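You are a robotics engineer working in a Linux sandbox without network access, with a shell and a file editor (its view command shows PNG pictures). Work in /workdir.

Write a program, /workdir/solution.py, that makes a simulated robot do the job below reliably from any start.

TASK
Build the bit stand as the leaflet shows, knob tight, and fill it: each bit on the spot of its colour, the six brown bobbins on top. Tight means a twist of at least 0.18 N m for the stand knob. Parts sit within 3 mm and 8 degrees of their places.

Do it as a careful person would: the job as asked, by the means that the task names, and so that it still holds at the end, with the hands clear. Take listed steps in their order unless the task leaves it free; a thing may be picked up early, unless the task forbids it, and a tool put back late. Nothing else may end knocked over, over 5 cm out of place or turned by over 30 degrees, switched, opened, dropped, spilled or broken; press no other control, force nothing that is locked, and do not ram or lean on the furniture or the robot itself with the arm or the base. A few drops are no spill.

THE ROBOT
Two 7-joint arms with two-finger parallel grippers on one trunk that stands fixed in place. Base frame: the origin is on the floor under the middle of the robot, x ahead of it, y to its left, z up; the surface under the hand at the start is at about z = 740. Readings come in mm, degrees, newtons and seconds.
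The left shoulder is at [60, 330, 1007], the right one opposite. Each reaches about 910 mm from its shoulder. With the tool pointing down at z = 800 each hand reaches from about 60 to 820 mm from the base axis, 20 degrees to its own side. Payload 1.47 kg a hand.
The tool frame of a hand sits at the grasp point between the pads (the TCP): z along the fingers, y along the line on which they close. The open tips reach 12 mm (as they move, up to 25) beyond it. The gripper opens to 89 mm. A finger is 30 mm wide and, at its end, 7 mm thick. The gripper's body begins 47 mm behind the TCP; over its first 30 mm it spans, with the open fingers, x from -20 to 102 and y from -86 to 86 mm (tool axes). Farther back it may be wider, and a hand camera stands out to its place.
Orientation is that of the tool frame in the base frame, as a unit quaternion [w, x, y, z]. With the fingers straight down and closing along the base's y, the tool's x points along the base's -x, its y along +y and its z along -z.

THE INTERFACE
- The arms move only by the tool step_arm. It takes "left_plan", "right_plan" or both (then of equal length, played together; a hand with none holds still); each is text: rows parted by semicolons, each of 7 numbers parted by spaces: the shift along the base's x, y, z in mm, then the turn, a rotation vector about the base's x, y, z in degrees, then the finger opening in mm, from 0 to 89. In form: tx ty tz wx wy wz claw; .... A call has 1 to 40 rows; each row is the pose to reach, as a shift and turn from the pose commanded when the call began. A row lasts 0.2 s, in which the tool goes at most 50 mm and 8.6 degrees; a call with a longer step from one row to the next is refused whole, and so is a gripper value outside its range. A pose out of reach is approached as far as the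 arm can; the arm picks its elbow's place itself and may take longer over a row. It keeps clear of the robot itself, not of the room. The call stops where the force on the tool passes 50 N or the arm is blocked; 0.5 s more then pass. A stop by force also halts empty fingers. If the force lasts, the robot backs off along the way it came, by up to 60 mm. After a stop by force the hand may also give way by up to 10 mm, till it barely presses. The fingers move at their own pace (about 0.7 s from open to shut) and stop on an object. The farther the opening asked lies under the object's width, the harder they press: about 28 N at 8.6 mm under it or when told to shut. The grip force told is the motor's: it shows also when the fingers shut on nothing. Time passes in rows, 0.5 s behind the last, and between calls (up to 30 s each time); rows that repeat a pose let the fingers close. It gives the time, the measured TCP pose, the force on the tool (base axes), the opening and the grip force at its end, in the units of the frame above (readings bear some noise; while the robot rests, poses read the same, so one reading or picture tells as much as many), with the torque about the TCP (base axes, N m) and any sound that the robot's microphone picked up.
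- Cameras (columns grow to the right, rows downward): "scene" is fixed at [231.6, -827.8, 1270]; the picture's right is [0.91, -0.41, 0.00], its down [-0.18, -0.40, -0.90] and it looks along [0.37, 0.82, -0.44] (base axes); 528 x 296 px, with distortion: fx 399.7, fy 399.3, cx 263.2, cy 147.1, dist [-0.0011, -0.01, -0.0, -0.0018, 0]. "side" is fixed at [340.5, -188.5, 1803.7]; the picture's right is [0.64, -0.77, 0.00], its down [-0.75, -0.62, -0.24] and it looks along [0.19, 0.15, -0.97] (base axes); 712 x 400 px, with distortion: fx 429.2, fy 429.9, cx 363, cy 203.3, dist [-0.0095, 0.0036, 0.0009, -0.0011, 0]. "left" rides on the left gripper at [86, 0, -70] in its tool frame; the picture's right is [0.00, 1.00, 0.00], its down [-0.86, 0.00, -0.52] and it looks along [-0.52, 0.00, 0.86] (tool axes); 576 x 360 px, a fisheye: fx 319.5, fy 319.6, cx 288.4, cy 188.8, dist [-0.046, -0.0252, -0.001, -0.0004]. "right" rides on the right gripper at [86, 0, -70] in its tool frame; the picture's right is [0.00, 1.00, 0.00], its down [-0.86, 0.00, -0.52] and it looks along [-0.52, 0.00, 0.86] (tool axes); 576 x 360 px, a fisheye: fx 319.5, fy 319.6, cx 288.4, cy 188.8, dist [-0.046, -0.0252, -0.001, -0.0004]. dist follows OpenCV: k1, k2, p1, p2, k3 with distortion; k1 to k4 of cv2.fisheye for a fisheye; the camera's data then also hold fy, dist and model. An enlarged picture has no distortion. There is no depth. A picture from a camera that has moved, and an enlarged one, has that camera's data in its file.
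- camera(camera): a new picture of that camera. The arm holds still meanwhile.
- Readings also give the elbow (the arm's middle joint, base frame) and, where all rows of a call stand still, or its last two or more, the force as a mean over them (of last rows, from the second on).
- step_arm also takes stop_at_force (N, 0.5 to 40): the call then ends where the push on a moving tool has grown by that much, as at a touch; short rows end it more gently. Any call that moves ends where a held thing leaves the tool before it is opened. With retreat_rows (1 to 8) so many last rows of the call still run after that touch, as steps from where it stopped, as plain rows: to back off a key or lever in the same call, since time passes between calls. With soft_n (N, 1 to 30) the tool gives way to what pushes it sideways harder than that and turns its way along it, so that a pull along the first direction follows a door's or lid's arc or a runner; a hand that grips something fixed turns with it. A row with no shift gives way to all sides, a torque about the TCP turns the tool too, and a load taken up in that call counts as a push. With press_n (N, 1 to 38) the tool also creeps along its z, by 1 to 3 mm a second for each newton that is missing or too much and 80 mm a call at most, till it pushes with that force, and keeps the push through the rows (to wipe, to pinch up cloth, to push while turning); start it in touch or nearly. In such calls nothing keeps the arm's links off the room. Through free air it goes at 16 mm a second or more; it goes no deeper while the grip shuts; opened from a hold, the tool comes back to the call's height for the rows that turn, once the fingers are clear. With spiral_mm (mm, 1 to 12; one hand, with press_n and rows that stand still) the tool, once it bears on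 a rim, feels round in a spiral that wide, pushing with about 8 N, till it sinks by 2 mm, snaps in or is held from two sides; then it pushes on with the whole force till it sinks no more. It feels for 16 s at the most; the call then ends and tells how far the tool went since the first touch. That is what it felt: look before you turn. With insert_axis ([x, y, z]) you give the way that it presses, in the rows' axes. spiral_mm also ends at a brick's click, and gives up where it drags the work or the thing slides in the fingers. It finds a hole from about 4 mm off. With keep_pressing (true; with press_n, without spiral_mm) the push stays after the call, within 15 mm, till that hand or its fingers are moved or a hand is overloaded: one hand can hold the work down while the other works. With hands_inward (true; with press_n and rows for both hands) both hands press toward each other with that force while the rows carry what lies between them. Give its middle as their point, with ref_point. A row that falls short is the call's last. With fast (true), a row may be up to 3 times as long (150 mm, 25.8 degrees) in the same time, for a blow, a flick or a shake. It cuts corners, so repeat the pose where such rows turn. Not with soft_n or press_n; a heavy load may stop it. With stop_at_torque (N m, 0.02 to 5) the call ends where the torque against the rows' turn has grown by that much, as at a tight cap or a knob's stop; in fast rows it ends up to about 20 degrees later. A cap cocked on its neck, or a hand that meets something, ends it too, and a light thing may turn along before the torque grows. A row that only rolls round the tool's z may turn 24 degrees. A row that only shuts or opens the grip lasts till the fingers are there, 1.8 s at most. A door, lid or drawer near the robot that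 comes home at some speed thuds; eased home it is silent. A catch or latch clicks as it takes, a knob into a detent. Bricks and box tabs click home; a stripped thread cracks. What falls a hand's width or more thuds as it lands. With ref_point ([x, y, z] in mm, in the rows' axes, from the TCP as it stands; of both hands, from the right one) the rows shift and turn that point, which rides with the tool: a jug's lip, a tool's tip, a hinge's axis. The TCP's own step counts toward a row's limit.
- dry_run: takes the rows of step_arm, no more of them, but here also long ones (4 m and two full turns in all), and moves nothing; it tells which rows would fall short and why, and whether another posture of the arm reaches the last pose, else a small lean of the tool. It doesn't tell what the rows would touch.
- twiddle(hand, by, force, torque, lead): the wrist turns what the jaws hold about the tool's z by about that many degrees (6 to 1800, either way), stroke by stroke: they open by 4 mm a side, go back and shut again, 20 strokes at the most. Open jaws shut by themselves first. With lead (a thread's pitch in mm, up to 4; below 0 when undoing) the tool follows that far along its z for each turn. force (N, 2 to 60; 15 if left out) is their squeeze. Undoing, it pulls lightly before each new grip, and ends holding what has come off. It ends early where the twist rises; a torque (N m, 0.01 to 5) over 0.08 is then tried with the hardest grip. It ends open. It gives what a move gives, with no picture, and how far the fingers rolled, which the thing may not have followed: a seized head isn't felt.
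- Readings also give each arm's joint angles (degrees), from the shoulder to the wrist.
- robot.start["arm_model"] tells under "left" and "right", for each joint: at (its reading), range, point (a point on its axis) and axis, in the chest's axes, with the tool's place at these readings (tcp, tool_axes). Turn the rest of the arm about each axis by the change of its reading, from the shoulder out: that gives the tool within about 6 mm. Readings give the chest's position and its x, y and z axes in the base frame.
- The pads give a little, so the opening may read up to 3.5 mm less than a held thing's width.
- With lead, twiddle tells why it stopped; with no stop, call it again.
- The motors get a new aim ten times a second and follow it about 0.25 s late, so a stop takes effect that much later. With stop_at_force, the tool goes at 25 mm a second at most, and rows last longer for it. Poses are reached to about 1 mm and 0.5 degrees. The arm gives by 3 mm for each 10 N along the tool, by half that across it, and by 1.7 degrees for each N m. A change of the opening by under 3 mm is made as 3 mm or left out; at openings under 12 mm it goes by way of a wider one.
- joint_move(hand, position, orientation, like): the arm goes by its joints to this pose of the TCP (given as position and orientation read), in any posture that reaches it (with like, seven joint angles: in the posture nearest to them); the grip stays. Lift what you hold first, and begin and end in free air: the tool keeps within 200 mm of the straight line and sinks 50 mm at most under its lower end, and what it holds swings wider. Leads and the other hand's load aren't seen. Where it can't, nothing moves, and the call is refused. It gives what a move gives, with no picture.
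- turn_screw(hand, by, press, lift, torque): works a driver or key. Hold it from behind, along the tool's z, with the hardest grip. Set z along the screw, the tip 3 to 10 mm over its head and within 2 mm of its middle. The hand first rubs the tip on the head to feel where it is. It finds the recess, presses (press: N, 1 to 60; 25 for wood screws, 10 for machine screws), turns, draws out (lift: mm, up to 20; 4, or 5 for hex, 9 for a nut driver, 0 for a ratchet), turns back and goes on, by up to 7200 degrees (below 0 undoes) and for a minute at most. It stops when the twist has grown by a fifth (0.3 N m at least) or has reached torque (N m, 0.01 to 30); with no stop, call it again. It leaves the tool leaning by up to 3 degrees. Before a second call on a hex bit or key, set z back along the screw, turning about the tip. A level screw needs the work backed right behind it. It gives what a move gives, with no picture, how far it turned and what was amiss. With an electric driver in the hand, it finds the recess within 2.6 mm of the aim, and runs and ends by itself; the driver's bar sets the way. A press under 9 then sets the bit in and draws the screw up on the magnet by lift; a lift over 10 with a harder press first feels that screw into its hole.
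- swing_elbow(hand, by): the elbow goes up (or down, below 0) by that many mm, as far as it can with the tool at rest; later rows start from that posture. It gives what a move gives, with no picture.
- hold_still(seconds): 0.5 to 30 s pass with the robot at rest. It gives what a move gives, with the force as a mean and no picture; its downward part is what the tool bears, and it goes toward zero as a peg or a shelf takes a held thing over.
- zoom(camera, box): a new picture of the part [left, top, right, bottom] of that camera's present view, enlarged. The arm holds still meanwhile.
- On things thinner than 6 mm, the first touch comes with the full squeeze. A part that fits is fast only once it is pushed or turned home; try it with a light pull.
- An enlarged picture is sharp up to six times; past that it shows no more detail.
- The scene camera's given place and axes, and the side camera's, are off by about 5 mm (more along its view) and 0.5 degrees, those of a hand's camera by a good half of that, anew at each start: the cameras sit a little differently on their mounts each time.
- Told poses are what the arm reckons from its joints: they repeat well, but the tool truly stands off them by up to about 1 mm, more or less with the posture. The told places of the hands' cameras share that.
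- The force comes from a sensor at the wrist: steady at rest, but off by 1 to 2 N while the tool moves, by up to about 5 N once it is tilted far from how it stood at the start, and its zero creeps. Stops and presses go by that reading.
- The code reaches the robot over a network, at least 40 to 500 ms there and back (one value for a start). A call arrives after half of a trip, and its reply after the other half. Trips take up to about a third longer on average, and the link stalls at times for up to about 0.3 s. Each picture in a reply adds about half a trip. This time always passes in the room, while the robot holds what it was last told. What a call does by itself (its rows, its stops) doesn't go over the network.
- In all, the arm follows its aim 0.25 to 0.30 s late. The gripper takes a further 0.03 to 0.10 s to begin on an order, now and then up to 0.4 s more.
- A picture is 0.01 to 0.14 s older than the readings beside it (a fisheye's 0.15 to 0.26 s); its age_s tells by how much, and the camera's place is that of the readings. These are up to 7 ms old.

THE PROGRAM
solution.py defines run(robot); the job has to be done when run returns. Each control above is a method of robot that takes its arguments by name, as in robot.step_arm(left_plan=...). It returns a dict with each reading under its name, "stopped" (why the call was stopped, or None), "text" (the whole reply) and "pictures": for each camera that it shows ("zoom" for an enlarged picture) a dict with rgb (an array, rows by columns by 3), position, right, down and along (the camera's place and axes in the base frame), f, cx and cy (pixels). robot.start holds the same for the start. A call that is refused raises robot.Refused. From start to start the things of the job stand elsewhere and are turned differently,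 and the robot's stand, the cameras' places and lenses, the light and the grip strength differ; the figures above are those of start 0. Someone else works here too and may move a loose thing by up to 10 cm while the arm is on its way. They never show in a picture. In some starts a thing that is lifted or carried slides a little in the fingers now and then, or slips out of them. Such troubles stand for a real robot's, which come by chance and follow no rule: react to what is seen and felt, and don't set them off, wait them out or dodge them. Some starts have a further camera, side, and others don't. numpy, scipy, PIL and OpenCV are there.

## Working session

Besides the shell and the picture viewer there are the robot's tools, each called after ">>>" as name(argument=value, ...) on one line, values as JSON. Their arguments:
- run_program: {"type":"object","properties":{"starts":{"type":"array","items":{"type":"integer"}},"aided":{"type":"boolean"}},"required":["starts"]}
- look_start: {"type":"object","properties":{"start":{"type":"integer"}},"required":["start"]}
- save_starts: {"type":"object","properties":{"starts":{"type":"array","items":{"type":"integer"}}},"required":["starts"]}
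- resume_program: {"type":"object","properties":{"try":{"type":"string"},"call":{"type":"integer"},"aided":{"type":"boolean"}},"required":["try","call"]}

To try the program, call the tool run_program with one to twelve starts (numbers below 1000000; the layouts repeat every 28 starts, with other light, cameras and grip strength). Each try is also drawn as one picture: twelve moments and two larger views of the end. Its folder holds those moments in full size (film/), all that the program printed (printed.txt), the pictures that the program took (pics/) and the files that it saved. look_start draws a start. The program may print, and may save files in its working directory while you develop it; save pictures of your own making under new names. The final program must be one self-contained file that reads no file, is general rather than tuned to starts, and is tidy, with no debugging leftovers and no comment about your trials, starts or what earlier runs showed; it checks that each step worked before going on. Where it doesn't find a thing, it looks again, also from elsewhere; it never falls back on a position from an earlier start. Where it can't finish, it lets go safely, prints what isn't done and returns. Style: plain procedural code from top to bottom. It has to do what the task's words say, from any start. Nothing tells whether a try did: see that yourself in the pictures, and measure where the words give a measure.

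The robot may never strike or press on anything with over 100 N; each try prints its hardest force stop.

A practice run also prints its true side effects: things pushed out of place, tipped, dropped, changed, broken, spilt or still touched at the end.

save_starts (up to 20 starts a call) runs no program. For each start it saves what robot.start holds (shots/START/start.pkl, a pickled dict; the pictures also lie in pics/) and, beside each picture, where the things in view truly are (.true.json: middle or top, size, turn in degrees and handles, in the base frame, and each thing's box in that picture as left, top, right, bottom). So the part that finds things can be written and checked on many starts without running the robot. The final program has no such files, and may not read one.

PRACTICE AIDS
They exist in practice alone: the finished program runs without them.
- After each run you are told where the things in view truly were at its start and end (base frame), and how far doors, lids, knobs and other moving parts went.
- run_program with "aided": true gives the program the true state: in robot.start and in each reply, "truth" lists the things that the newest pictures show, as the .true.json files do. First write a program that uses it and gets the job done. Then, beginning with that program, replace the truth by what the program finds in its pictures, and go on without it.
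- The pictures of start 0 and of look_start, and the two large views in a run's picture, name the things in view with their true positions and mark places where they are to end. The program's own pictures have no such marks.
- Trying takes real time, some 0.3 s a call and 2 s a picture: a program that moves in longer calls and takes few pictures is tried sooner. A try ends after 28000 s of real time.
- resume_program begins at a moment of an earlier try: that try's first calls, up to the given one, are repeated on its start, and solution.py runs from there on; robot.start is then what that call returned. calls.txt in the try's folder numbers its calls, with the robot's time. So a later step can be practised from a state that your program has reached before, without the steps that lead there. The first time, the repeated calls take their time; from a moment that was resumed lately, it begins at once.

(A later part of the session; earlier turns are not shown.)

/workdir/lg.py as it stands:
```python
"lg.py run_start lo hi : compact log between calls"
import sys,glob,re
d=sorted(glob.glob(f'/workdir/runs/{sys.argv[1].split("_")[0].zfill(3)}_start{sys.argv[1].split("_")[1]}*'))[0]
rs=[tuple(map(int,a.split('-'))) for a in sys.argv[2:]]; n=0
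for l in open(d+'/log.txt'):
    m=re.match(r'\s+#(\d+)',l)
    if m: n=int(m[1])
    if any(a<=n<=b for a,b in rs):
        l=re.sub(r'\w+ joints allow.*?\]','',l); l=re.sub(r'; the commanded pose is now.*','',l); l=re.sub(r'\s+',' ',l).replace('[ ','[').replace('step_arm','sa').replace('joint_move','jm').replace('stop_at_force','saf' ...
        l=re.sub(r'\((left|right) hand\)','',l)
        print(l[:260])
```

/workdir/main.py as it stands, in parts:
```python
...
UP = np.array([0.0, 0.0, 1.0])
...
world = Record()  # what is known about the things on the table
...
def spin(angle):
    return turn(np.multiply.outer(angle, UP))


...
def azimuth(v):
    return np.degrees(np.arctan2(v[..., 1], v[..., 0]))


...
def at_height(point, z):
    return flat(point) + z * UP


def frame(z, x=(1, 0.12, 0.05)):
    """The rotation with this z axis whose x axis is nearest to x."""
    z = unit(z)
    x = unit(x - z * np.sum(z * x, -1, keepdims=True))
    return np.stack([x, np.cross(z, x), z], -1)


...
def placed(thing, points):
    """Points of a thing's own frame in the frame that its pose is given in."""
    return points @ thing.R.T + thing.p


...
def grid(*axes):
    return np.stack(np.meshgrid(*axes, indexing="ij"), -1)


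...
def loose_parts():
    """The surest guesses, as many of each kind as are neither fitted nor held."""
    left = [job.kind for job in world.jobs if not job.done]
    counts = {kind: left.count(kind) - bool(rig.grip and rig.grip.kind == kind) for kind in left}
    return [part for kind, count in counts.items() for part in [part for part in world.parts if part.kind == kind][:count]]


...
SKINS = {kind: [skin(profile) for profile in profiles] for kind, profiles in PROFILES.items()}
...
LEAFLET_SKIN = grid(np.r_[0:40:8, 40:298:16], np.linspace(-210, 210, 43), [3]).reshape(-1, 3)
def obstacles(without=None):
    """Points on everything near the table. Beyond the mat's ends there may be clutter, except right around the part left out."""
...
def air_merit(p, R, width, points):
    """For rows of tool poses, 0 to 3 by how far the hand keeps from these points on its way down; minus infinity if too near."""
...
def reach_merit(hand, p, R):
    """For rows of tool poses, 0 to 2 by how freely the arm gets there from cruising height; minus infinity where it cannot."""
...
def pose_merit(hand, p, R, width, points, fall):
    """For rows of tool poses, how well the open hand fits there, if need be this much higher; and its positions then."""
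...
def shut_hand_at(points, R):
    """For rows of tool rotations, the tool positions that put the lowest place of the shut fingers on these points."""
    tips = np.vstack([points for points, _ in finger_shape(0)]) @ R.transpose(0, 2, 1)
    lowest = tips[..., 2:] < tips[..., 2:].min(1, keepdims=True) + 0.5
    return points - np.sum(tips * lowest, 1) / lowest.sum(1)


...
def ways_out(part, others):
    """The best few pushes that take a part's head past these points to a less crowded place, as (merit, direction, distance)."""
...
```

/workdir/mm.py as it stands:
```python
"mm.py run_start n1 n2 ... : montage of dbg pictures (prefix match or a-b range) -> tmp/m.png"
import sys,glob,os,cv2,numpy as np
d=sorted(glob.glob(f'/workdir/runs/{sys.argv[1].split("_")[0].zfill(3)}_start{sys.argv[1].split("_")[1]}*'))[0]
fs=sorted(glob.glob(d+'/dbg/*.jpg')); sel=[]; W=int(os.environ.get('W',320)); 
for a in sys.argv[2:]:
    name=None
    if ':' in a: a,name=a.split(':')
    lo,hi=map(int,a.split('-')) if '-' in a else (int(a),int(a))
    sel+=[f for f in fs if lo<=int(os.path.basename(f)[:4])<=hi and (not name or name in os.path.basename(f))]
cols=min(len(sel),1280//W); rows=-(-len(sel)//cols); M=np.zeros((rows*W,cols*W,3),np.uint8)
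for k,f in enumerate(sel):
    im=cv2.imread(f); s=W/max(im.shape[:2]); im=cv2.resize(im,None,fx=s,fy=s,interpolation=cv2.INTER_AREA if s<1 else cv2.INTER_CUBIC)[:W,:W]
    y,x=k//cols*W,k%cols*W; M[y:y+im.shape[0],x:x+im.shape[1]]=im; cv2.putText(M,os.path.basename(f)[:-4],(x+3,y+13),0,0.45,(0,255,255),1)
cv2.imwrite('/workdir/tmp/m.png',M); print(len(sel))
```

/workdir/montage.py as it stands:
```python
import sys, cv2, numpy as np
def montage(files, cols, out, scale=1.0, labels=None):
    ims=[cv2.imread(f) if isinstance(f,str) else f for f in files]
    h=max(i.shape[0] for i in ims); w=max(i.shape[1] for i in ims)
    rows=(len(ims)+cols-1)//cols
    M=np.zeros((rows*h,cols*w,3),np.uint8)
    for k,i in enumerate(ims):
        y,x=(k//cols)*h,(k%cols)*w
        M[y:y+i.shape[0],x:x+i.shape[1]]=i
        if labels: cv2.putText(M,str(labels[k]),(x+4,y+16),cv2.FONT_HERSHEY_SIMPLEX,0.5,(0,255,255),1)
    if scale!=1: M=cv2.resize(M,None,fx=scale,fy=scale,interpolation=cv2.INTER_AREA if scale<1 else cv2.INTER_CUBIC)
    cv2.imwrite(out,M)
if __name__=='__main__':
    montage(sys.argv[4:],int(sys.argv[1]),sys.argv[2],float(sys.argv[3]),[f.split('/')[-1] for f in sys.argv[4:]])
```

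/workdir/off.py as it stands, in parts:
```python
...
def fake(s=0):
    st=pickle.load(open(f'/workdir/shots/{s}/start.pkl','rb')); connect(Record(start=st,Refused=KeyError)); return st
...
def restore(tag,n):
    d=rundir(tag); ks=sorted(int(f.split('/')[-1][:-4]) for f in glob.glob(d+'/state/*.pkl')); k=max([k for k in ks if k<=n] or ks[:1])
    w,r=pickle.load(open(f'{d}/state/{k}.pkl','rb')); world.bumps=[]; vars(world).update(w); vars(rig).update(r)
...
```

```bash
cd /workdir && cat > t53.py <<'E'
from off import *
fake(14); restore('24_14',272)
print('mat',world.mat.p,azimuth(world.mat.R[:,0]),'table',world.table,'leaflet',world.leaflet.p,world.leaflet.R)
part=[p for p in loose_parts() if p.kind=='orange'][0]; part.p=np.array([787.33,109.39,746.79]); part.R=frame([.07,-1,-.03])
others=obstacles(without=part)
for w in ways_out(part,others): print(w)
own, head = placed(part, np.vstack(SKINS[part.kind])), placed(part, SKINS[part.kind][-1])
low, high = head[:, 2].min() + 2.5, head[:, 2].max() - 2.5
lean, sideways, roll, aside = grid([-15, 0, 20], [-40, -25, 0, 25, 40], [0, 90, 180, 270], [-5, 0, 5]).reshape(-1, 4).T
gain,way,distance=ways_out(part,others)[0]
axes = np.array([way, np.cross(UP, way)])
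R = frame(np.tan(np.radians([lean, sideways])).T @ axes - UP, way) @ spin(roll)
behind = part.p + np.c_[((head - part.p) @ way).min() - 4 - np.where(roll % 180, 12, 18), aside] @ axes
p = shut_hand_at(at_height(behind, low), R)
pts=np.vstack([others,own])
for hand in ['left']:
    merit,raised=pose_merit(hand,p,R,0,pts,high-low)
    rm=reach_merit(hand,raised,R); am=air_merit(raised,R,0,pts); am2=air_merit(raised,R,0,own); am3=air_merit(raised,R,0,placed(world.leaflet,LEAFLET_SKIN))
    for i in np.flatnonzero(rm>=0): print(lean[i],sideways[i],roll[i],aside[i],'lift %.1f'%(raised-p)[i,2],'air %.1f own %.1f leaf %.1f'%(am[i],am2[i],am3[i]),'%.1f'%merit[i])
E
python t53.py
```

```text
mat [620.08 -39.87 749.17] 0.0842878731483738 table 740.1694588873913 leaflet [796.74 -66.56 740.17] [[ 0.34 -0.02 -0.94]
 [ 0.01  1.   -0.02]
 [ 0.94  0.    0.34]]
(np.float64(7.140638896258384), array([1., 0., 0.]), np.int64(42))
(np.float64(5.38271630631581), array([-0.,  1.,  0.]), np.int64(60))
(np.float64(2.9865940385167473), array([-0.71, -0.71,  0.  ]), np.int64(12))
(np.float64(2.9716440360195917), array([-0.5 , -0.87,  0.  ]), np.int64(18))
(np.float64(2.894222660165145), array([-0.71,  0.71,  0.  ]), np.int64(12))
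(np.float64(2.8099027916903405), array([-0.5 ,  0.87,  0.  ]), np.int64(18))
(np.float64(2.7702649486029145), array([-0.26,  0.97,  0.  ]), np.int64(36))
(np.float64(2.636798303800577), array([-0.26, -0.97,  0.  ]), np.int64(30))
0 -40 0 -5 lift 9.7 air -inf own 3.0 leaf -inf -inf
0 -40 0 0 lift 9.7 air -inf own 3.0 leaf -inf -inf
0 -40 0 5 lift 9.7 air 1.7 own 3.0 leaf 2.5 -inf
0 -40 90 -5 lift 8.1 air -inf own 3.0 leaf -inf -inf
0 -40 90 0 lift 8.1 air -inf own 3.0 leaf -inf -inf
0 -40 90 5 lift 8.1 air -inf own 3.0 leaf -inf -inf
0 -40 270 -5 lift 11.8 air -inf own 3.0 leaf -inf -inf
0 -40 270 0 lift 11.8 air -inf own 3.0 leaf -inf -inf
0 -40 270 5 lift 11.8 air -inf own 3.0 leaf -inf -inf
0 -25 0 -5 lift 9.3 air -inf own 3.0 leaf -inf -inf
0 -25 0 0 lift 9.3 air -inf own 3.0 leaf -inf -inf
0 -25 0 5 lift 9.3 air -inf own 3.0 leaf -inf -inf
0 -25 90 -5 lift 8.3 air -inf own 3.0 leaf -inf -inf
0 -25 90 0 lift 8.3 air -inf own 3.0 leaf -inf -inf
0 -25 90 5 lift 8.3 air -inf own 3.0 leaf -inf -inf
0 -25 270 -5 lift 8.3 air -inf own 3.0 leaf -inf -inf
0 -25 270 0 lift 8.3 air -inf own 3.0 leaf -inf -inf
0 -25 270 5 lift 8.3 air -inf own 3.0 leaf -inf -inf
20 -40 0 -5 lift 9.7 air 2.0 own 2.0 leaf 3.0 -inf
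20 -40 0 0 lift 9.7 air 1.9 own 1.9 leaf 3.0 -inf
20 -40 0 5 lift 9.7 air 2.8 own 2.8 leaf 3.0 -inf
20 -40 90 -5 lift 8.6 air 1.7 own 2.1 leaf 3.0 -inf
20 -40 90 0 lift 8.6 air 2.0 own 2.0 leaf 3.0 -inf
20 -40 90 5 lift 8.6 air 1.9 own 2.1 leaf 3.0 -inf
20 -40 270 -5 lift 16.4 air 3.0 own 3.0 leaf 3.0 -inf
20 -40 270 0 lift 16.4 air 3.0 own 3.0 leaf 3.0 -inf
20 -40 270 5 lift 16.4 air 3.0 own 3.0 leaf 3.0 -inf
20 -25 0 -5 lift 9.2 air -inf own 2.8 leaf -inf -inf
20 -25 0 0 lift 9.2 air -inf own 2.6 leaf -inf -inf
20 -25 0 5 lift 9.2 air -inf own 3.0 leaf -inf -inf
20 -25 90 -5 lift 8.9 air 2.3 own 2.4 leaf 3.0 -inf
20 -25 90 0 lift 8.9 air 2.3 own 2.4 leaf 3.0 -inf
20 -25 90 5 lift 8.9 air 2.5 own 2.5 leaf 3.0 -inf
20 -25 270 -5 lift 8.9 air 2.3 own 2.4 leaf 3.0 -inf
20 -25 270 0 lift 8.9 air 2.3 own 2.4 leaf 3.0 -inf
20 -25 270 5 lift 8.9 air 2.5 own 2.5 leaf 3.0 -inf
20 0 0 -5 lift 8.2 air -inf own 3.0 leaf -inf -inf
20 0 0 0 lift 8.2 air -inf own 3.0 leaf -inf -inf
20 0 0 5 lift 8.2 air -inf own 3.0 leaf -inf -inf
20 0 90 -5 lift 9.1 air 2.8 own 2.8 leaf 3.0 -inf
20 0 90 0 lift 9.1 air 2.8 own 2.8 leaf 3.0 -inf
20 0 90 5 lift 9.1 air 2.8 own 2.8 leaf 3.0 -inf
20 0 180 -5 lift 8.2 air 3.0 own 3.0 leaf 3.0 1.9
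20 0 180 0 lift 8.2 air 3.0 own 3.0 leaf 3.0 1.9
20 0 180 5 lift 8.2 air 3.0 own 3.0 leaf 3.0 1.9
20 0 270 -5 lift 9.1 air 2.8 own 2.8 leaf 3.0 -inf
20 0 270 0 lift 9.1 air 2.8 own 2.8 leaf 3.0 -inf
20 0 270 5 lift 9.1 air 2.8 own 2.8 leaf 3.0 -inf
20 25 0 -5 lift 9.2 air -inf own 3.0 leaf -inf -inf
20 25 0 0 lift 9.2 air -inf own 2.8 leaf -inf -inf
20 25 0 5 lift 9.2 air -inf own 2.7 leaf -inf -inf
20 25 90 -5 lift 8.9 air 2.6 own 2.7 leaf 3.0 -inf
20 25 90 0 lift 8.9 air 2.2 own 2.5 leaf 3.0 -inf
20 25 90 5 lift 8.9 air 2.4 own 2.4 leaf 3.0 -inf
20 25 180 -5 lift 9.2 air 3.0 own 3.0 leaf 3.0 -inf
20 25 180 0 lift 9.2 air 2.8 own 2.8 leaf 3.0 -inf
20 25 180 5 lift 9.2 air 2.7 own 2.7 leaf 3.0 -inf
20 25 270 -5 lift 8.9 air 2.6 own 2.7 leaf 3.0 -inf
20 25 270 0 lift 8.9 air 2.2 own 2.5 leaf 3.0 -inf
20 25 270 5 lift 8.9 air 2.4 own 2.4 leaf 3.0 -inf
```

```bash
cd /workdir && sed -i 's/gain,way,distance=ways_out(part,others)\[0\]/gain,way,distance=ways_out(part,others)[1]/' t53.py && python t53.py | tail -n +12
```

```text
-15 -40 0 -5 lift 0.7 air -inf own 3.0 leaf -inf -inf
-15 -40 0 0 lift 5.1 air -inf own 3.0 leaf -inf -inf
-15 -40 0 5 lift 7.6 air -inf own 3.0 leaf 2.3 -inf
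-15 -40 90 -5 lift 0.0 air -inf own 3.0 leaf -inf -inf
-15 -40 90 0 lift 0.0 air -inf own 3.0 leaf -inf -inf
-15 -40 90 5 lift 0.0 air -inf own 3.0 leaf -inf -inf
-15 -40 180 -5 lift 0.7 air -inf own 3.0 leaf -inf -inf
-15 -40 180 0 lift 5.1 air -inf own 3.0 leaf -inf -inf
-15 -40 180 5 lift 7.6 air -inf own 3.0 leaf 2.3 -inf
-15 -40 270 -5 lift 18.8 air -inf own 3.0 leaf -inf -inf
-15 -40 270 0 lift 18.8 air -inf own 3.0 leaf -inf -inf
-15 -40 270 5 lift 18.8 air -inf own 3.0 leaf -inf -inf
-15 -25 0 -5 lift 0.2 air -inf own 3.0 leaf -inf -inf
-15 -25 0 0 lift 0.9 air -inf own 3.0 leaf -inf -inf
-15 -25 0 5 lift 4.3 air 1.0 own 3.0 leaf 1.0 1.6
-15 -25 90 -5 lift 0.0 air -inf own 3.0 leaf -inf -inf
-15 -25 90 0 lift 0.0 air -inf own 2.9 leaf -inf -inf
-15 -25 90 5 lift 0.0 air -inf own 2.9 leaf -inf -inf
-15 -25 180 -5 lift 0.2 air -inf own 3.0 leaf -inf -inf
-15 -25 180 0 lift 0.9 air -inf own 3.0 leaf -inf -inf
-15 -25 180 5 lift 4.3 air 1.0 own 3.0 leaf 1.0 1.6
0 -40 0 -5 lift 0.7 air -inf own 3.0 leaf -inf -inf
0 -40 0 0 lift 0.7 air -inf own 3.0 leaf -inf -inf
0 -40 0 5 lift 8.1 air 1.2 own 3.0 leaf 2.5 -0.1
0 -40 90 -5 lift 0.0 air -inf own 2.6 leaf -inf -inf
0 -40 90 0 lift 0.0 air -inf own 2.1 leaf -inf -inf
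0 -40 90 5 lift 0.0 air -inf own 2.3 leaf -inf -inf
0 -40 180 -5 lift 0.7 air -inf own 3.0 leaf -inf -inf
0 -40 180 0 lift 0.7 air -inf own 3.0 leaf -inf -inf
0 -40 180 5 lift 8.1 air 1.2 own 3.0 leaf 2.5 -0.1
0 -40 270 -5 lift 15.8 air -inf own 3.0 leaf -inf -inf
0 -40 270 0 lift 15.8 air -inf own 3.0 leaf -inf -inf
0 -40 270 5 lift 15.8 air -inf own 3.0 leaf -inf -inf
0 -25 0 -5 lift 0.3 air -inf own 3.0 leaf -inf -inf
0 -25 0 0 lift 0.3 air -inf own 3.0 leaf -inf -inf
0 -25 0 5 lift 5.0 air -inf own 3.0 leaf -inf -inf
0 -25 90 -5 lift 0.0 air -inf own 2.7 leaf -inf -inf
0 -25 90 0 lift 0.0 air -inf own 2.2 leaf -inf -inf
0 -25 90 5 lift 0.0 air -inf own 2.2 leaf -inf -inf
0 -25 180 -5 lift 0.3 air -inf own 3.0 leaf -inf -inf
0 -25 180 0 lift 0.3 air -inf own 3.0 leaf -inf -inf
0 -25 180 5 lift 5.0 air -inf own 3.0 leaf -inf -inf
0 -25 270 -5 lift 0.0 air -inf own 2.7 leaf -inf -inf
0 -25 270 0 lift 0.0 air -inf own 2.2 leaf -inf -inf
0 -25 270 5 lift 0.0 air -inf own 2.2 leaf -inf -inf
20 -40 0 -5 lift 0.7 air -inf own -inf leaf -inf -inf
20 -40 0 0 lift 7.4 air -inf own 2.4 leaf -inf -inf
20 -40 0 5 lift 7.4 air 2.3 own 3.0 leaf 2.3 1.4
20 -40 90 -5 lift 0.0 air -inf own -inf leaf -inf -inf
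20 -40 90 0 lift 0.0 air -inf own -inf leaf -inf -inf
20 -40 90 5 lift 0.0 air -inf own 1.9 leaf -inf -inf
20 -40 180 -5 lift 0.7 air -inf own -inf leaf -inf -inf
20 -40 180 0 lift 7.4 air -inf own 2.4 leaf -inf -inf
20 -40 180 5 lift 7.4 air 2.3 own 3.0 leaf 2.3 1.8
20 -40 270 -5 lift 16.4 air -inf own 3.0 leaf -inf -inf
20 -40 270 0 lift 16.4 air -inf own 3.0 leaf -inf -inf
20 -40 270 5 lift 16.4 air -inf own 3.0 leaf -inf -inf
20 -25 0 -5 lift 0.2 air -inf own -inf leaf -inf -inf
20 -25 0 0 lift 0.2 air -inf own -inf leaf -inf -inf
20 -25 0 5 lift 4.0 air 1.0 own 2.6 leaf 1.0 1.6
20 -25 90 -5 lift 0.0 air -inf own -inf leaf -inf -inf
20 -25 90 0 lift 0.0 air -inf own -inf leaf -inf -inf
20 -25 90 5 lift 0.0 air -inf own 1.7 leaf -inf -inf
20 -25 180 -5 lift 0.2 air -inf own -inf leaf -inf -inf
20 -25 180 0 lift 0.2 air -inf own -inf leaf -inf -inf
20 -25 180 5 lift 4.0 air 1.0 own 2.6 leaf 1.0 1.6
20 -25 270 -5 lift 0.0 air -inf own -inf leaf -inf -inf
20 -25 270 0 lift 0.0 air -inf own -inf leaf -inf -inf
20 -25 270 5 lift 0.0 air -inf own 1.7 leaf -inf -inf
```

```bash
cd /workdir && python lg.py 24_16 1010-1097 | cut -c1-200 | grep -v " jm " | head -60; W=420 python mm.py 24_16 1033-1066:peer
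```

```text
 #1010 sa r6 t1846 p[614. -48.4 975. ] w34.7 g0.1 F[0.1 0. -0.3] M0.01 J[19 17 3 100 24 48 119] 
=== tier call 1010 t1846 real 2456 cpu 111 
 #1011 sa r3 t1848 p[614.2 -48.2 975.5] w88.7 g0.1 F[0. 0.1 -0.2] M0.01 J[19 17 3 100 24 48 119] 
 stock 1.1s tier73@453,-69,794/1.0 
 plan_fitting 0.9s <kind=tier p=[452.57 -69.44 793.71] R=[-0.18 -0. 0.98] score=0.73> [[right, left], [left, <kind=tier p=[-6. 0. 14.] R=[0. 0. -1.] lean=0 station=0.00>, [455.87 -69.42 808.58], z[0.1
 #1019 sa l3 t1866 p[450.1 494.8 1014.3] w27.2 g0.0 F[-0.5 -0.2 -0.2] M0.03 J[-29 -5 -7 116 25 79 64] 
 #1023 sa l6 {'saf': 5} t1878 p[456.1 -68.3 840.8] w27.2 g0.0 F[-0.5 -0.2 -0.1] M-0.01 J[47 22 0 113 -13 39 57] 
 fit hover_over n[1025] d[-2.56 -0.48 0. ] t[-0.18 -0.02 0.22] s0.65 
 fit hover_over n[1025] d[-0.01 0. 0. ] t[-0.02 -0.06 0.04] s0.65 
 #1026 sa l1 t1880 p[453.2 -70.1 840.5] w27.2 g0.2 F[-0.6 0.1 -0.4] M-0.01 J[47 22 0 113 -13 39 57] 
 #1027 sa l12 {'saf': 3} t1883 p[453.6 -70.1 808.7] w27.2 g0.1 F[-0.6 -0.2 -0.2] M0.0 J[47 25 0 114 -14 35 58] 
 #1028 sa l3 t1884 p[453.7 -70.1 809. ] w22.1 g28.0 F[-0.1 -0.1 0.2] M-0.01 J[48 25 0 114 -14 34 59] 
 #1029 sa l2 t1885 p[453.3 -69.1 858.5] w22.1 g27.7 F[-0.4 0. -1.4] M-0.01 J[47 20 1 113 -12 41 57] 
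 fit check_grip n[1031] d[0.81 0.08 -0.61] t[-0.04 1.93 -0.13] s0.63 
 fit check_grip n[1031] d[-0.22 0.39 -1.47] t[-0.54 0.29 -0.45] s0.63 
 grip <kind=tier p=[-5.61 -0.08 14.83] R=[0.03 -0. -1. ] lean=0 station=0.00 hand=left> 
 #1032 sa l6 t1889 p[453.3 -69.8 975.1] w22.1 g27.5 F[-0.5 0.2 -1.6] M-0.01 J[46 12 2 104 -10 58 53] 
tier: the left arm was stopped on its way: stopped : the held thing left the tool 
=== tier call 1033 t1890 real 2510 cpu 113 
 seat tier None 
 #1041 sa l3 t1905 p[449.6 495.1 1014.7] w88.7 g0.1 F[-0.4 0. -0.4] M0.02 J[-28 -5 -8 116 25 79 64] 
 stock 1.4s 
 stock 4.2s brown83@736,-72,756/0.0 brown81@581,-211,756/-0.0 brown80@770,-258,759/0.1 brown77@714,-239,760/0.0 brown74@734,-154,757/-0.2 knob73@683,-308,772/1.0 brown69@612,-281,756/-0.0 
 stock 3.4s brown71@580,-212,756/-0.0 
tier: no loose tier part is in sight 
=== tier call 1097 t1992 real 2645 cpu 124 
9
```

View /workdir/tmp/m.png

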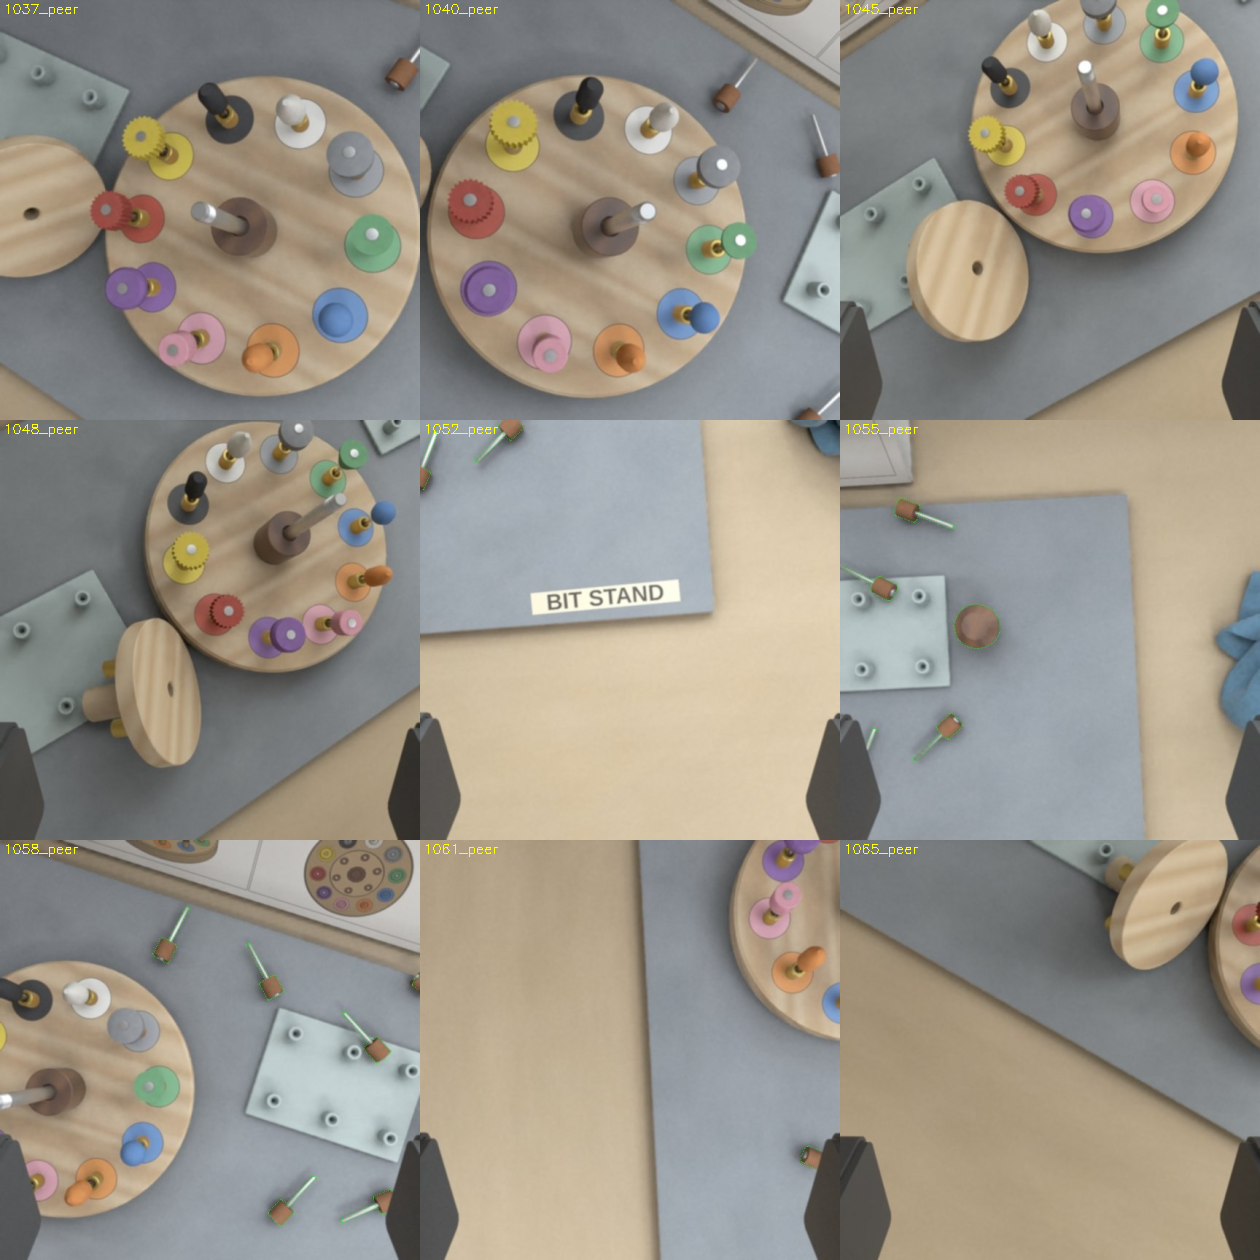

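```bash
cd /workdir
python lg.py 24_15 448-567 | cut -c1-170 | grep -v " jm " | head -110; W=320 python mm.py 24_15 465-530
```

```text
 #448 sa l6 t903 p[638.7 19.7 975.4] w25.2 g0.1 F[-0.4 0.5 0. ] M0.04 J[14 47 7 50 25 90 76] 
=== yellow bit call 448 t903 real 1046 cpu 65 
 #449 sa l3 t905 p[638.7 19.6 974.9] w88.8 g0.1 F[-0.4 0.6 -0.2] M0.04 J[14 48 7 50 25 90 76] 
 stock 1.8s yellow82@553,270,760/-0.0 white76@609,293,756/0.0 
 plan_fitting 0.6s <kind=yellow p=[552.7 269.69 760.02] R=[-0.83 0.56 -0.01] score=0.82> [[right], [left, <kind=yellow p=[-9. 0. 14.] R=[-0.57 0. -0.82] lean=35 station=0
 #456 sa l3 t918 p[512.4 318.6 980.7] w26.7 g0.1 F[0.2 0.9 -0.2] M-0.04 J[8 -22 -8 149 33 22 -32] 
 #458 sa l6 {'saf': 5} t928 p[547.2 273.4 807.2] w26.7 g0.0 F[0. 0.9 0.6] M-0.03 J[4 13 -6 142 127 38 -154] 
 fit hover_over n[460] d[-0.78 1.04 0. ] t[0.28 0.42 -0.15] s0.76 
 fit hover_over n[460] d[-0. 0. 0.] t[-0. -0.01 -0.01] s0.76 
 #461 sa l1 t930 p[546.3 274.1 807.7] w26.7 g0.1 F[0. 0.7 0.1] M-0.02 J[4 13 -6 142 127 38 -154] 
 #462 sa l12 {'saf': 3} t933 p[547.2 274.7 775.8] w26.7 g0.1 F[0. 0.7 0.6] M-0.03 J[4 19 -6 141 130 42 -159] 
 #463 sa l3 t935 p[546.5 273.9 775.7] w20.4 g21.9 F[-0.2 0.9 0.5] M0.0 J[4 19 -6 141 130 42 -159] 
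 #464 sa l2 t936 p[546.6 273.7 825.3] w20.4 g21.8 F[-0.3 0.9 0.4] M-0.03 J[4 10 -6 142 124 36 -151] 
 fit check_grip n[466] d[0.17 -0.07 0.02] t[1.31 -1.57 0.06] s0.76 
 fit check_grip n[466] d[0.39 -0.16 -1.46] t[-0.36 -0.53 -0.05] s0.78 
 grip <kind=yellow p=[-9.45 -0.04 14.11] R=[-0.58 0. -0.82] lean=35 station=0.00 hand=left> 
 #467 sa l6 t940 p[546.1 274. 975.1] w20.4 g21.8 F[-0.1 1.1 0.2] M-0.06 J[6 -14 -3 144 92 25 -113] 
 #470 sa l6 {'saf': 5} t951 p[660.7 -27.3 868. ] w20.4 g22.4 F[-0.4 0.6 0.2] M0.04 J[18 37 10 91 38 32 104] 
 fit side_view n[473] d[0.68 -0.74 -1.52] t[0. 0. 0.] s0.58 
 fit check_grip n[472] d[0.11 0.02 0.17] t[-0.48 -0.33 -0.03] s0.86 
 fit check_grip n[472] d[2.31 -7. -1.64] t[3.95 1.01 0.01] s0.86 
 fit check_grip n[473] d[0.12 -0.36 -0.76] t[-0.27 -0.09 -0. ] s0.84 
 fit check_grip n[472, 473] d[-0.08 -0.52 0.48] t[0.85 -0.14 0.01] s0.82 
 grip <kind=yellow p=[-10.09 -0.16 14.7 ] R=[-0.58 -0.01 -0.82] lean=35 station=0.00 hand=left> 
 fit sight_stand n[472] d[0.31 0.09 0.8 ] t[0. 0. 0.05] s0.81 
 #474 sa l1 {'saf': 4} t956 p[660.5 -27.1 832.2] w20.4 g22.0 F[-0.4 0.4 0.1] M0.05 J[18 41 11 92 40 29 100] 
 fit check_grip n[476] d[0.19 0.05 0.13] t[-0.48 0.42 -0.88] s0.61 
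 fit check_grip n[476] d[0.76 -1.76 -0.97] t[4.32 1.88 0.05] s0.61 
 grip <kind=yellow p=[-10.17 0.04 14.6 ] R=[-0.57 0. -0.82] lean=35 station=0.00 hand=left> 
 tip [0. 0. 0.] 
 fit sight_stand n[472, 476] d[-0.09 0.08 0.12] t[0. 0. -0.09] s0.75 
 fit sight_mouth n[476] d[-0.11 0.05 -0.19] t[0. 0. 0.] s0.73 
 #477 sa l1 t959 p[660. -26. 829.6] w20.4 g22.0 F[-0.6 0.8 0.1] M0.05 J[18 41 11 92 40 29 100] 
 #478 sa l31 {'saf': 9, 'soft_n': 1.5} t966 p[660. -26.2 817.5] w20.4 g22.5 F[0. 0.6 0.1] M0.01 J[17 42 12 92 40 28 99] 
 sunk [0.35 -0.44 8.77] 
 #479 sa l9 {'saf': 9, 'soft_n': 1.5} t968 p[660.4 -26.6 813. ] w20.4 g21.9 F[-2.2 2. 7.3] M0.0 J[17 43 12 92 41 27 98] 
 sunk [-0.21 0.19 13.17] 
 fit sight_mouth n[481] d[-0.23 -0.22 0.49] t[0. 0. 0.] s0.60 
 beside True 
 #482 sa l2 t971 p[660.2 -25.8 863. ] w20.4 g21.7 F[-0.1 0.7 0.2] M0.01 J[18 37 10 92 38 32 103] 
 #483 sa l1 t972 p[659.5 -27. 868.2] w20.4 g21.7 F[-0.5 0.7 -0.1] M0.03 J[18 37 10 92 38 33 104] 
 fit side_view n[486] d[0.63 -0.67 -1.36] t[0. 0. 0.] s0.58 
 fit check_grip n[485] d[-0.06 -0.02 0.02] t[0.2 -0.19 0.86] s0.84 
 fit check_grip n[485] d[1.94 -5.98 -1.58] t[4.18 1.24 0.01] s0.87 
 fit check_grip n[486] d[-0.16 0.49 -0.69] t[-0.1 -0.03 -0. ] s0.84 
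 fit check_grip n[485, 486] d[-0.03 -0.51 0.54] t[0.78 -0.01 0.02] s0.81 
 grip <kind=yellow p=[-10.06 -0.21 14.69] R=[-0.58 -0.01 -0.81] lean=35 station=0.00 hand=left> 
 fit sight_stand n[485] d[-0.44 0.64 0.78] t[0. 0. 0.78] s0.80 
 #487 sa l1 {'saf': 4} t976 p[660.7 -25.3 831.5] w20.4 g22.0 F[-0.3 0.6 0.2] M0.03 J[18 41 11 92 40 29 100] 
 fit check_grip n[489] d[0.2 0.05 0.13] t[-0.36 0.24 -0.18] s0.60 
 fit check_grip n[489] d[0.98 -2.42 -0.11] t[-1.14 -0.06 -0.03] s0.62 
 grip <kind=yellow p=[-10.15 -0. 14.59] R=[-0.58 -0. -0.82] lean=35 station=0.00 hand=left> 
 tip [0. 0. 0.] 
 fit sight_stand n[485, 489] d[-0.07 -0.08 -0.05] t[0. 0. -0.08] s0.77 
 fit sight_mouth n[489] d[-0.29 0.06 -0.35] t[0. 0. 0.] s0.73 
 #490 sa l1 t979 p[659.2 -27.3 830.7] w20.4 g22.0 F[-0.1 0.4 0. ] M0.02 J[18 41 11 92 40 29 100] 
 #491 sa l1 t980 p[660.7 -26.8 829.3] w20.4 g21.8 F[-0.3 0.6 0.3] M0.03 J[18 41 11 92 40 29 100] 
 #492 sa l31 {'saf': 9, 'soft_n': 1.5} t987 p[659.5 -25.4 819.8] w20.4 g22.1 F[0. 0.7 0.1] M0.01 J[18 42 11 92 40 28 99] 
 sunk [0.21 -0.21 6.13] 
 #493 sa l11 {'saf': 9, 'soft_n': 1.5} t990 p[659.8 -25.9 813.3] w20.4 g21.7 F[-0.6 1.1 1.3] M0.04 J[17 43 12 92 41 27 98] STOP row 11 : touch; the commanded pose now lie
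 sunk [-0.23 0.4 12.57] 
 fit sight_mouth n[495] d[0.17 -0.16 0.74] t[0. 0. 0.] s0.58 
 beside True 
 #496 sa l2 t993 p[659.9 -25.6 867.2] w20.4 g21.9 F[-0.1 0.3 -0.6] M0.03 J[18 37 10 92 39 32 103] 
 fit side_view n[499] d[0.82 -0.7 -1.21] t[0. 0. 0.] s0.58 
 fit check_grip n[498] d[0.04 0.01 0.01] t[0.36 0.36 1.09] s0.84 
 fit check_grip n[498] d[1.67 -4.94 -1.29] t[3.62 1.48 0.03] s0.86 
 fit check_grip n[499] d[-0.08 0.27 -0.73] t[-0.22 -0.07 -0. ] s0.84 
 fit check_grip n[498, 499] d[-0.09 -0.56 0.56] t[0.72 -0.15 0.01] s0.81 
 grip <kind=yellow p=[-10.23 -0.22 14.85] R=[-0.59 -0. -0.81] lean=35 station=0.00 hand=left> 
 fit sight_stand n[498] d[-0.33 0.1 0.68] t[0. 0. 0.07] s0.80 
 #500 sa l1 {'saf': 4} t997 p[660. -25.6 832.3] w20.4 g22.3 F[-0.2 0.5 0.1] M0.02 J[18 40 11 92 40 29 100] 
 fit check_grip n[502] d[0.26 0.06 0.2 ] t[-0.36 0.35 0.06] s0.60 
 fit check_grip n[502] d[1.42 -3.41 -0.84] t[2.67 1.61 0.04] s0.62 
 grip <kind=yellow p=[-10.37 0.05 14.7 ] R=[-0.59 0. -0.81] lean=35 station=0.00 hand=left> 
 tip [0. 0. 0.] 
 fit sight_stand n[498, 502] d[0.12 -0.2 -0.13] t[0. 0. 0.09] s0.75 
 fit sight_mouth n[502] d[0.11 0.12 -0.18] t[0. 0. 0.] s0.71 
 #503 sa l39 {'saf': 9, 'soft_n': 1.5} t1007 p[659.9 -25.6 817. ] w20.4 g22.0 F[-0.4 0.6 0.3] M0.04 J[17 42 12 92 41 28 98] 
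 sunk [0.06 0.12 8.82] 
 #504 sa l9 {'saf': 9, 'soft_n': 1.5} t1010 p[659.8 -25.8 813.1] w20.4 g21.6 F[-0.2 0.4 0.9] M0.04 J[17 43 12 92 42 27 97] STOP row 9 : touch; the commanded pose now lies
 sunk [0.08 0.49 12.64] 
 fit sight_mouth n[506] d[-0.28 -0.25 0.57] t[0. 0. 0.] s0.60 
 beside True 
 #507 sa l2 t1013 p[660. -25.6 867.4] w20.4 g22.0 F[-0.3 0.9 0.5] M0.03 J[18 37 10 92 39 32 102] 
 fit side_view n[510] d[0.83 -0.79 -1.49] t[0. 0. 0.] s0.56 
 fit check_grip n[509] d[-0.14 -0.05 0.06] t[0.65 0.07 0.11] s0.83 
 fit check_grip n[509] d[1.27 -4.25 -1.06] t[3.44 1.08 0.02] s0.86 
 fit check_grip n[510] d[-0.18 0.57 -0.62] t[-0.42 -0.13 -0. ] s0.84 
 fit check_grip n[509, 510] d[-0.01 -0.49 0.55] t[0.7 0.01 0.04] s0.80 
 grip <kind=yellow p=[-10.25 -0.25 14.64] R=[-0.6 -0. -0.8] lean=35 station=0.00 hand=left> 
 fit sight_stand n[509] d[0.15 0.24 0.74] t[0. 0. 0.02] s0.80 
 #511 sa l1 {'saf': 4} t1017 p[660.3 -26.1 832.5] w20.4 g21.5 F[-0.2 0.7 0.3] M0.02 J[18 40 11 92 41 29 99] 
 fit check_grip n[513] d[0.25 0.08 0.02] t[-0.49 0.17 0.17] s0.61 
 fit check_grip n[513] d[1.12 -2.58 -0.84] t[2.35 1.16 0.03] s0.65 
 grip <kind=yellow p=[-10.26 0.01 14.62] R=[-0.59 0. -0.81] lean=35 station=0.00 hand=left> 
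 tip [0. 0. 0.] 
 fit sight_stand n[509, 513] d[-0.11 0.01 0.07] t[0. 0. -0.1] s0.76 
 fit sight_mouth n[513] d[-0.22 0.05 -0.27] t[0. 0. 0.] s0.72 
 #514 sa l1 t1020 p[659.7 -24.2 830. ] w20.4 g21.5 F[-0.4 0.4 0.4] M0.05 J[17 41 11 92 41 29 98] 
 #515 sa l33 {'saf': 9, 'soft_n': 1.5} t1028 p[659.6 -24.9 816.6] w20.4 g21.2 F[-0.3 0.2 0.2] M0.05 J[17 42 12 92 42 28 97] 
 sunk [0.06 -0.66 9.28] 
 #516 sa l9 {'saf': 9, 'soft_n': 1.5} t1030 p[660. -24.8 813.1] w20.4 g22.5 F[-2.1 1.8 7.9] M-0.02 J[17 43 12 92 42 27 96] 
 sunk [-0.43 -0.58 12.71] 
 fit sight_mouth n[518] d[-0.23 -0.29 0.77] t[0. 0. 0.] s0.60 
 beside True 
 #519 sa l2 t1033 p[659.4 -24.5 861.1] w20.4 g22.0 F[-0.3 0.3 0.2] M0.04 J[18 37 10 92 40 32 101] 
 #520 sa l1 t1034 p[660.1 -25.1 868.7] w20.4 g21.9 F[-0.2 0.9 0.1] M0.01 J[18 37 9 92 39 32 102] 
 fit side_view n[523] d[0.7 -0.72 -1.44] t[0. 0. 0.] s0.59 
 fit check_grip n[522] d[-0.09 -0.03 0.05] t[0.03 -0.25 0.06] s0.83 
20
```

```bash
cd /workdir && grep -h "beside " runs/024_*/log.txt | sort | uniq -c; for s in 14 15 16 17 18 19 20 21 22 23 24 25; do echo -n "$s: "; grep -c "beside True" runs/024_start$s/log.txt; done; W=420 python mm.py 24_15 476 481 495 518 1160-1166:beside 430-447:beside 1075-1083:beside
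```

```text
    184       beside False
     35       beside True
14: 0
15: 27
16: 5
17: 1
18: 0
19: 0
20: 1
21: 0
22: 0
23: 0
24: 1
25: 0
6
```

View /workdir/tmp/m.png

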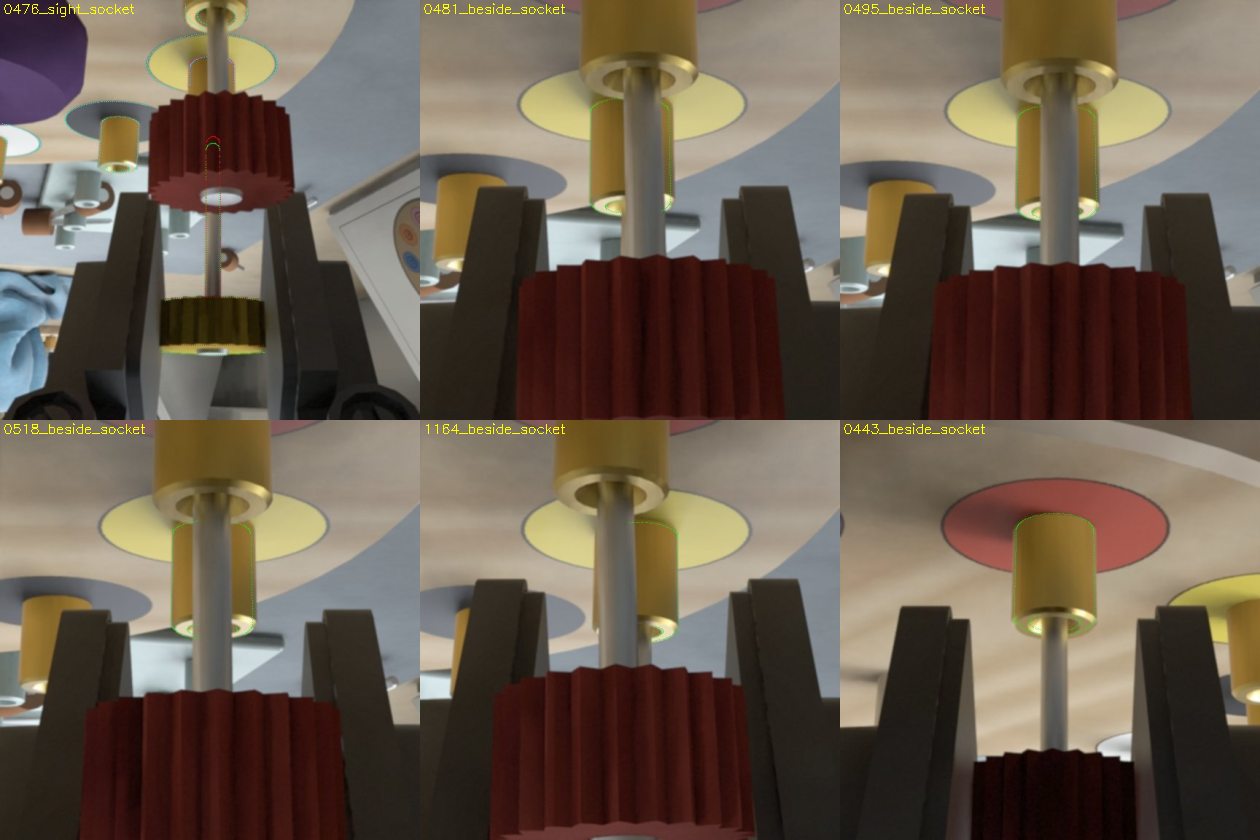

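```bash
cd /workdir && python lg.py 24_16 675-971 | grep -E "===|sunk|beside|plan_|white bit|seat|stock|sight_mouth|tip" | cut -c1-230 | head -70; W=320 python mm.py 24_16 690-790:beside 690-720:sight 800-875:beside 860-890:look_at 873-885:peer
```

```text
=== white bit call 675 t1288 real 1538 cpu 81 
 stock 1.0s white76@716,230,756/-0.0 
 plan_fitting 0.4s <kind=white p=[716.17 229.93 756.2 ] R=[-0.49 0.87 -0.01] score=0.76> [[left], [left, <kind=white p=[-11. 0. 18.5] R=[-0.5 0. -0.87] lean=30 station=0.00>, [710.98 239.2 774.92], z[0.42 -0.76 -0.5 ]]] 
 tip [0. 0. 0.] 
 fit sight_mouth n[702] d[0.22 0.08 -0.03] t[0. 0. 0.] s0.87 
 sunk [0.38 -0.88 8.42] 
 sunk [0.35 -1.02 12.08] 
 fit sight_mouth n[706] d[0.18 0.05 0.01] t[0. 0. 0.] s0.72 
 beside True 
 tip [0. 0. 0.] 
 fit sight_mouth n[713] d[0.04 0.16 -0.28] t[0. 0. 0.] s0.87 
 sunk [0.55 -1.11 9.21] 
 sunk [0.1 -0.84 12.06] 
 fit sight_mouth n[717] d[0.06 -0.04 0.15] t[0. 0. 0.] s0.74 
 beside True 
 tip [0. 0. 0.] 
 fit sight_mouth n[725] d[-0.04 0.09 -0.2 ] t[0. 0. 0.] s0.81 
 sunk [0.56 -0.9 9.12] 
 sunk [-0.13 -0.49 12.59] 
 fit sight_mouth n[730] d[0.23 -0.01 0.21] t[0. 0. 0.] s0.73 
 beside True 
 tip [0. 0. 0.] 
 fit sight_mouth n[738] d[0.24 -0.04 0.21] t[0. 0. 0.] s0.76 
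 sunk [0.69 -1.84 6.67] 
 sunk [0.47 -1.66 12.62] 
 fit sight_mouth n[744] d[0.15 0.13 -0.25] t[0. 0. 0.] s0.75 
 beside True 
 tip [0. 0. 0.] 
 fit sight_mouth n[751] d[0.49 0.16 -0.04] t[0. 0. 0.] s0.68 
 sunk [0.08 1.42 -1.03] 
 tip [0. 0. 0.] 
 fit sight_mouth n[761] d[0.36 0.02 0.17] t[0. 0. 0.] s0.73 
 sunk [1.12 -3.64 -0.84] 
 tip [0. 0. 0.] 
 fit sight_mouth n[770] d[0.13 0.14 -0.21] t[0. 0. 0.] s0.77 
 sunk [0.48 -1.03 8.65] 
 sunk [0.03 -0.9 12.42] 
 fit sight_mouth n[775] d[-0.11 -0.1 0.19] t[0. 0. 0.] s0.71 
 beside True 
white bit: the white bit does not go into its socket 
=== white bit call 784 t1482 real 1889 cpu 87 
 seat white None 
 stock 2.0s white82@717,81,756/0.0 
 plan_fitting 0.6s <kind=white p=[716.55 80.53 756.24] R=[-0.18 0.98 0.01] score=0.82> [[left], [left, <kind=white p=[-11. 0. 18.5] R=[-0.42 0. -0.91] lean=25 station=0.00>, [714.34 92.23 774.17], z[0.17 -0.89 -0.43]]] 
 tip [0. 0. 0.] 
 fit sight_mouth n[820] d[0. 0. 0.] t[0. 0. 0.] s0.00 
 tip [0. 0. 0.] 
 fit sight_mouth n[827] d[0. 0. 0.] t[0. 0. 0.] s0.00 
 tip [0. 0. 0.] 
 fit sight_mouth n[834] d[0. 0. 0.] t[0. 0. 0.] s0.00 
 tip [0. 0. 0.] 
 fit sight_mouth n[841] d[0. 0. 0.] t[0. 0. 0.] s0.00 
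 tip [0. 0. 0.] 
 fit sight_mouth n[848] d[0. 0. 0.] t[0. 0. 0.] s0.00 
 tip [0. 0. 0.] 
 fit sight_mouth n[855] d[0. 0. 0.] t[0. 0. 0.] s0.00 
 sunk [0.66 -0.94 8.83] 
 sunk [-0.32 -0.74 14.23] 
 fit sight_mouth n[860] d[1.82 0.57 -0.08] t[0. 0. 0.] s0.45 
 beside False 
 seat white None 
white bit: the white bit is not right in its place 
=== white bit call 873 t1614 real 2096 cpu 94 
 seat white None 
 stock 6.6s tier90@452,-70,793/1.0 brown84@581,-211,756/0.0 brown84@771,-257,756/0.0 brown83@714,-239,760/-0.1 brown82@736,-72,756/-0.0 brown78@734,-154,757/0.2 white74@746,-50,762/0.4 knob67@683,-308,772/1.0 brown63@611,-281,757/
 stock 2.4s brown79@736,-71,756/-0.0 white68@747,-48,756/-0.1 
 plan_fitting 0.5s <kind=white p=[746.79 -47.91 756.38] R=[-0.11 -0.99 -0.06] score=0.68> [[left], None] 
 plan_shifting 0.5s [right, <kind=white p=[-6. 0. 21.] R=[-0.97 0. -0.26] lean=75 station=0.00>, [746.66 -48.87 778.2 ], z[0.04 0.31 -0.95]] 
=== white bit call 929 t1711 real 2236 cpu 104 
 stock 1.4s brown77@581,-211,756/0.0 white71@537,-161,756/-0.0 
16
```

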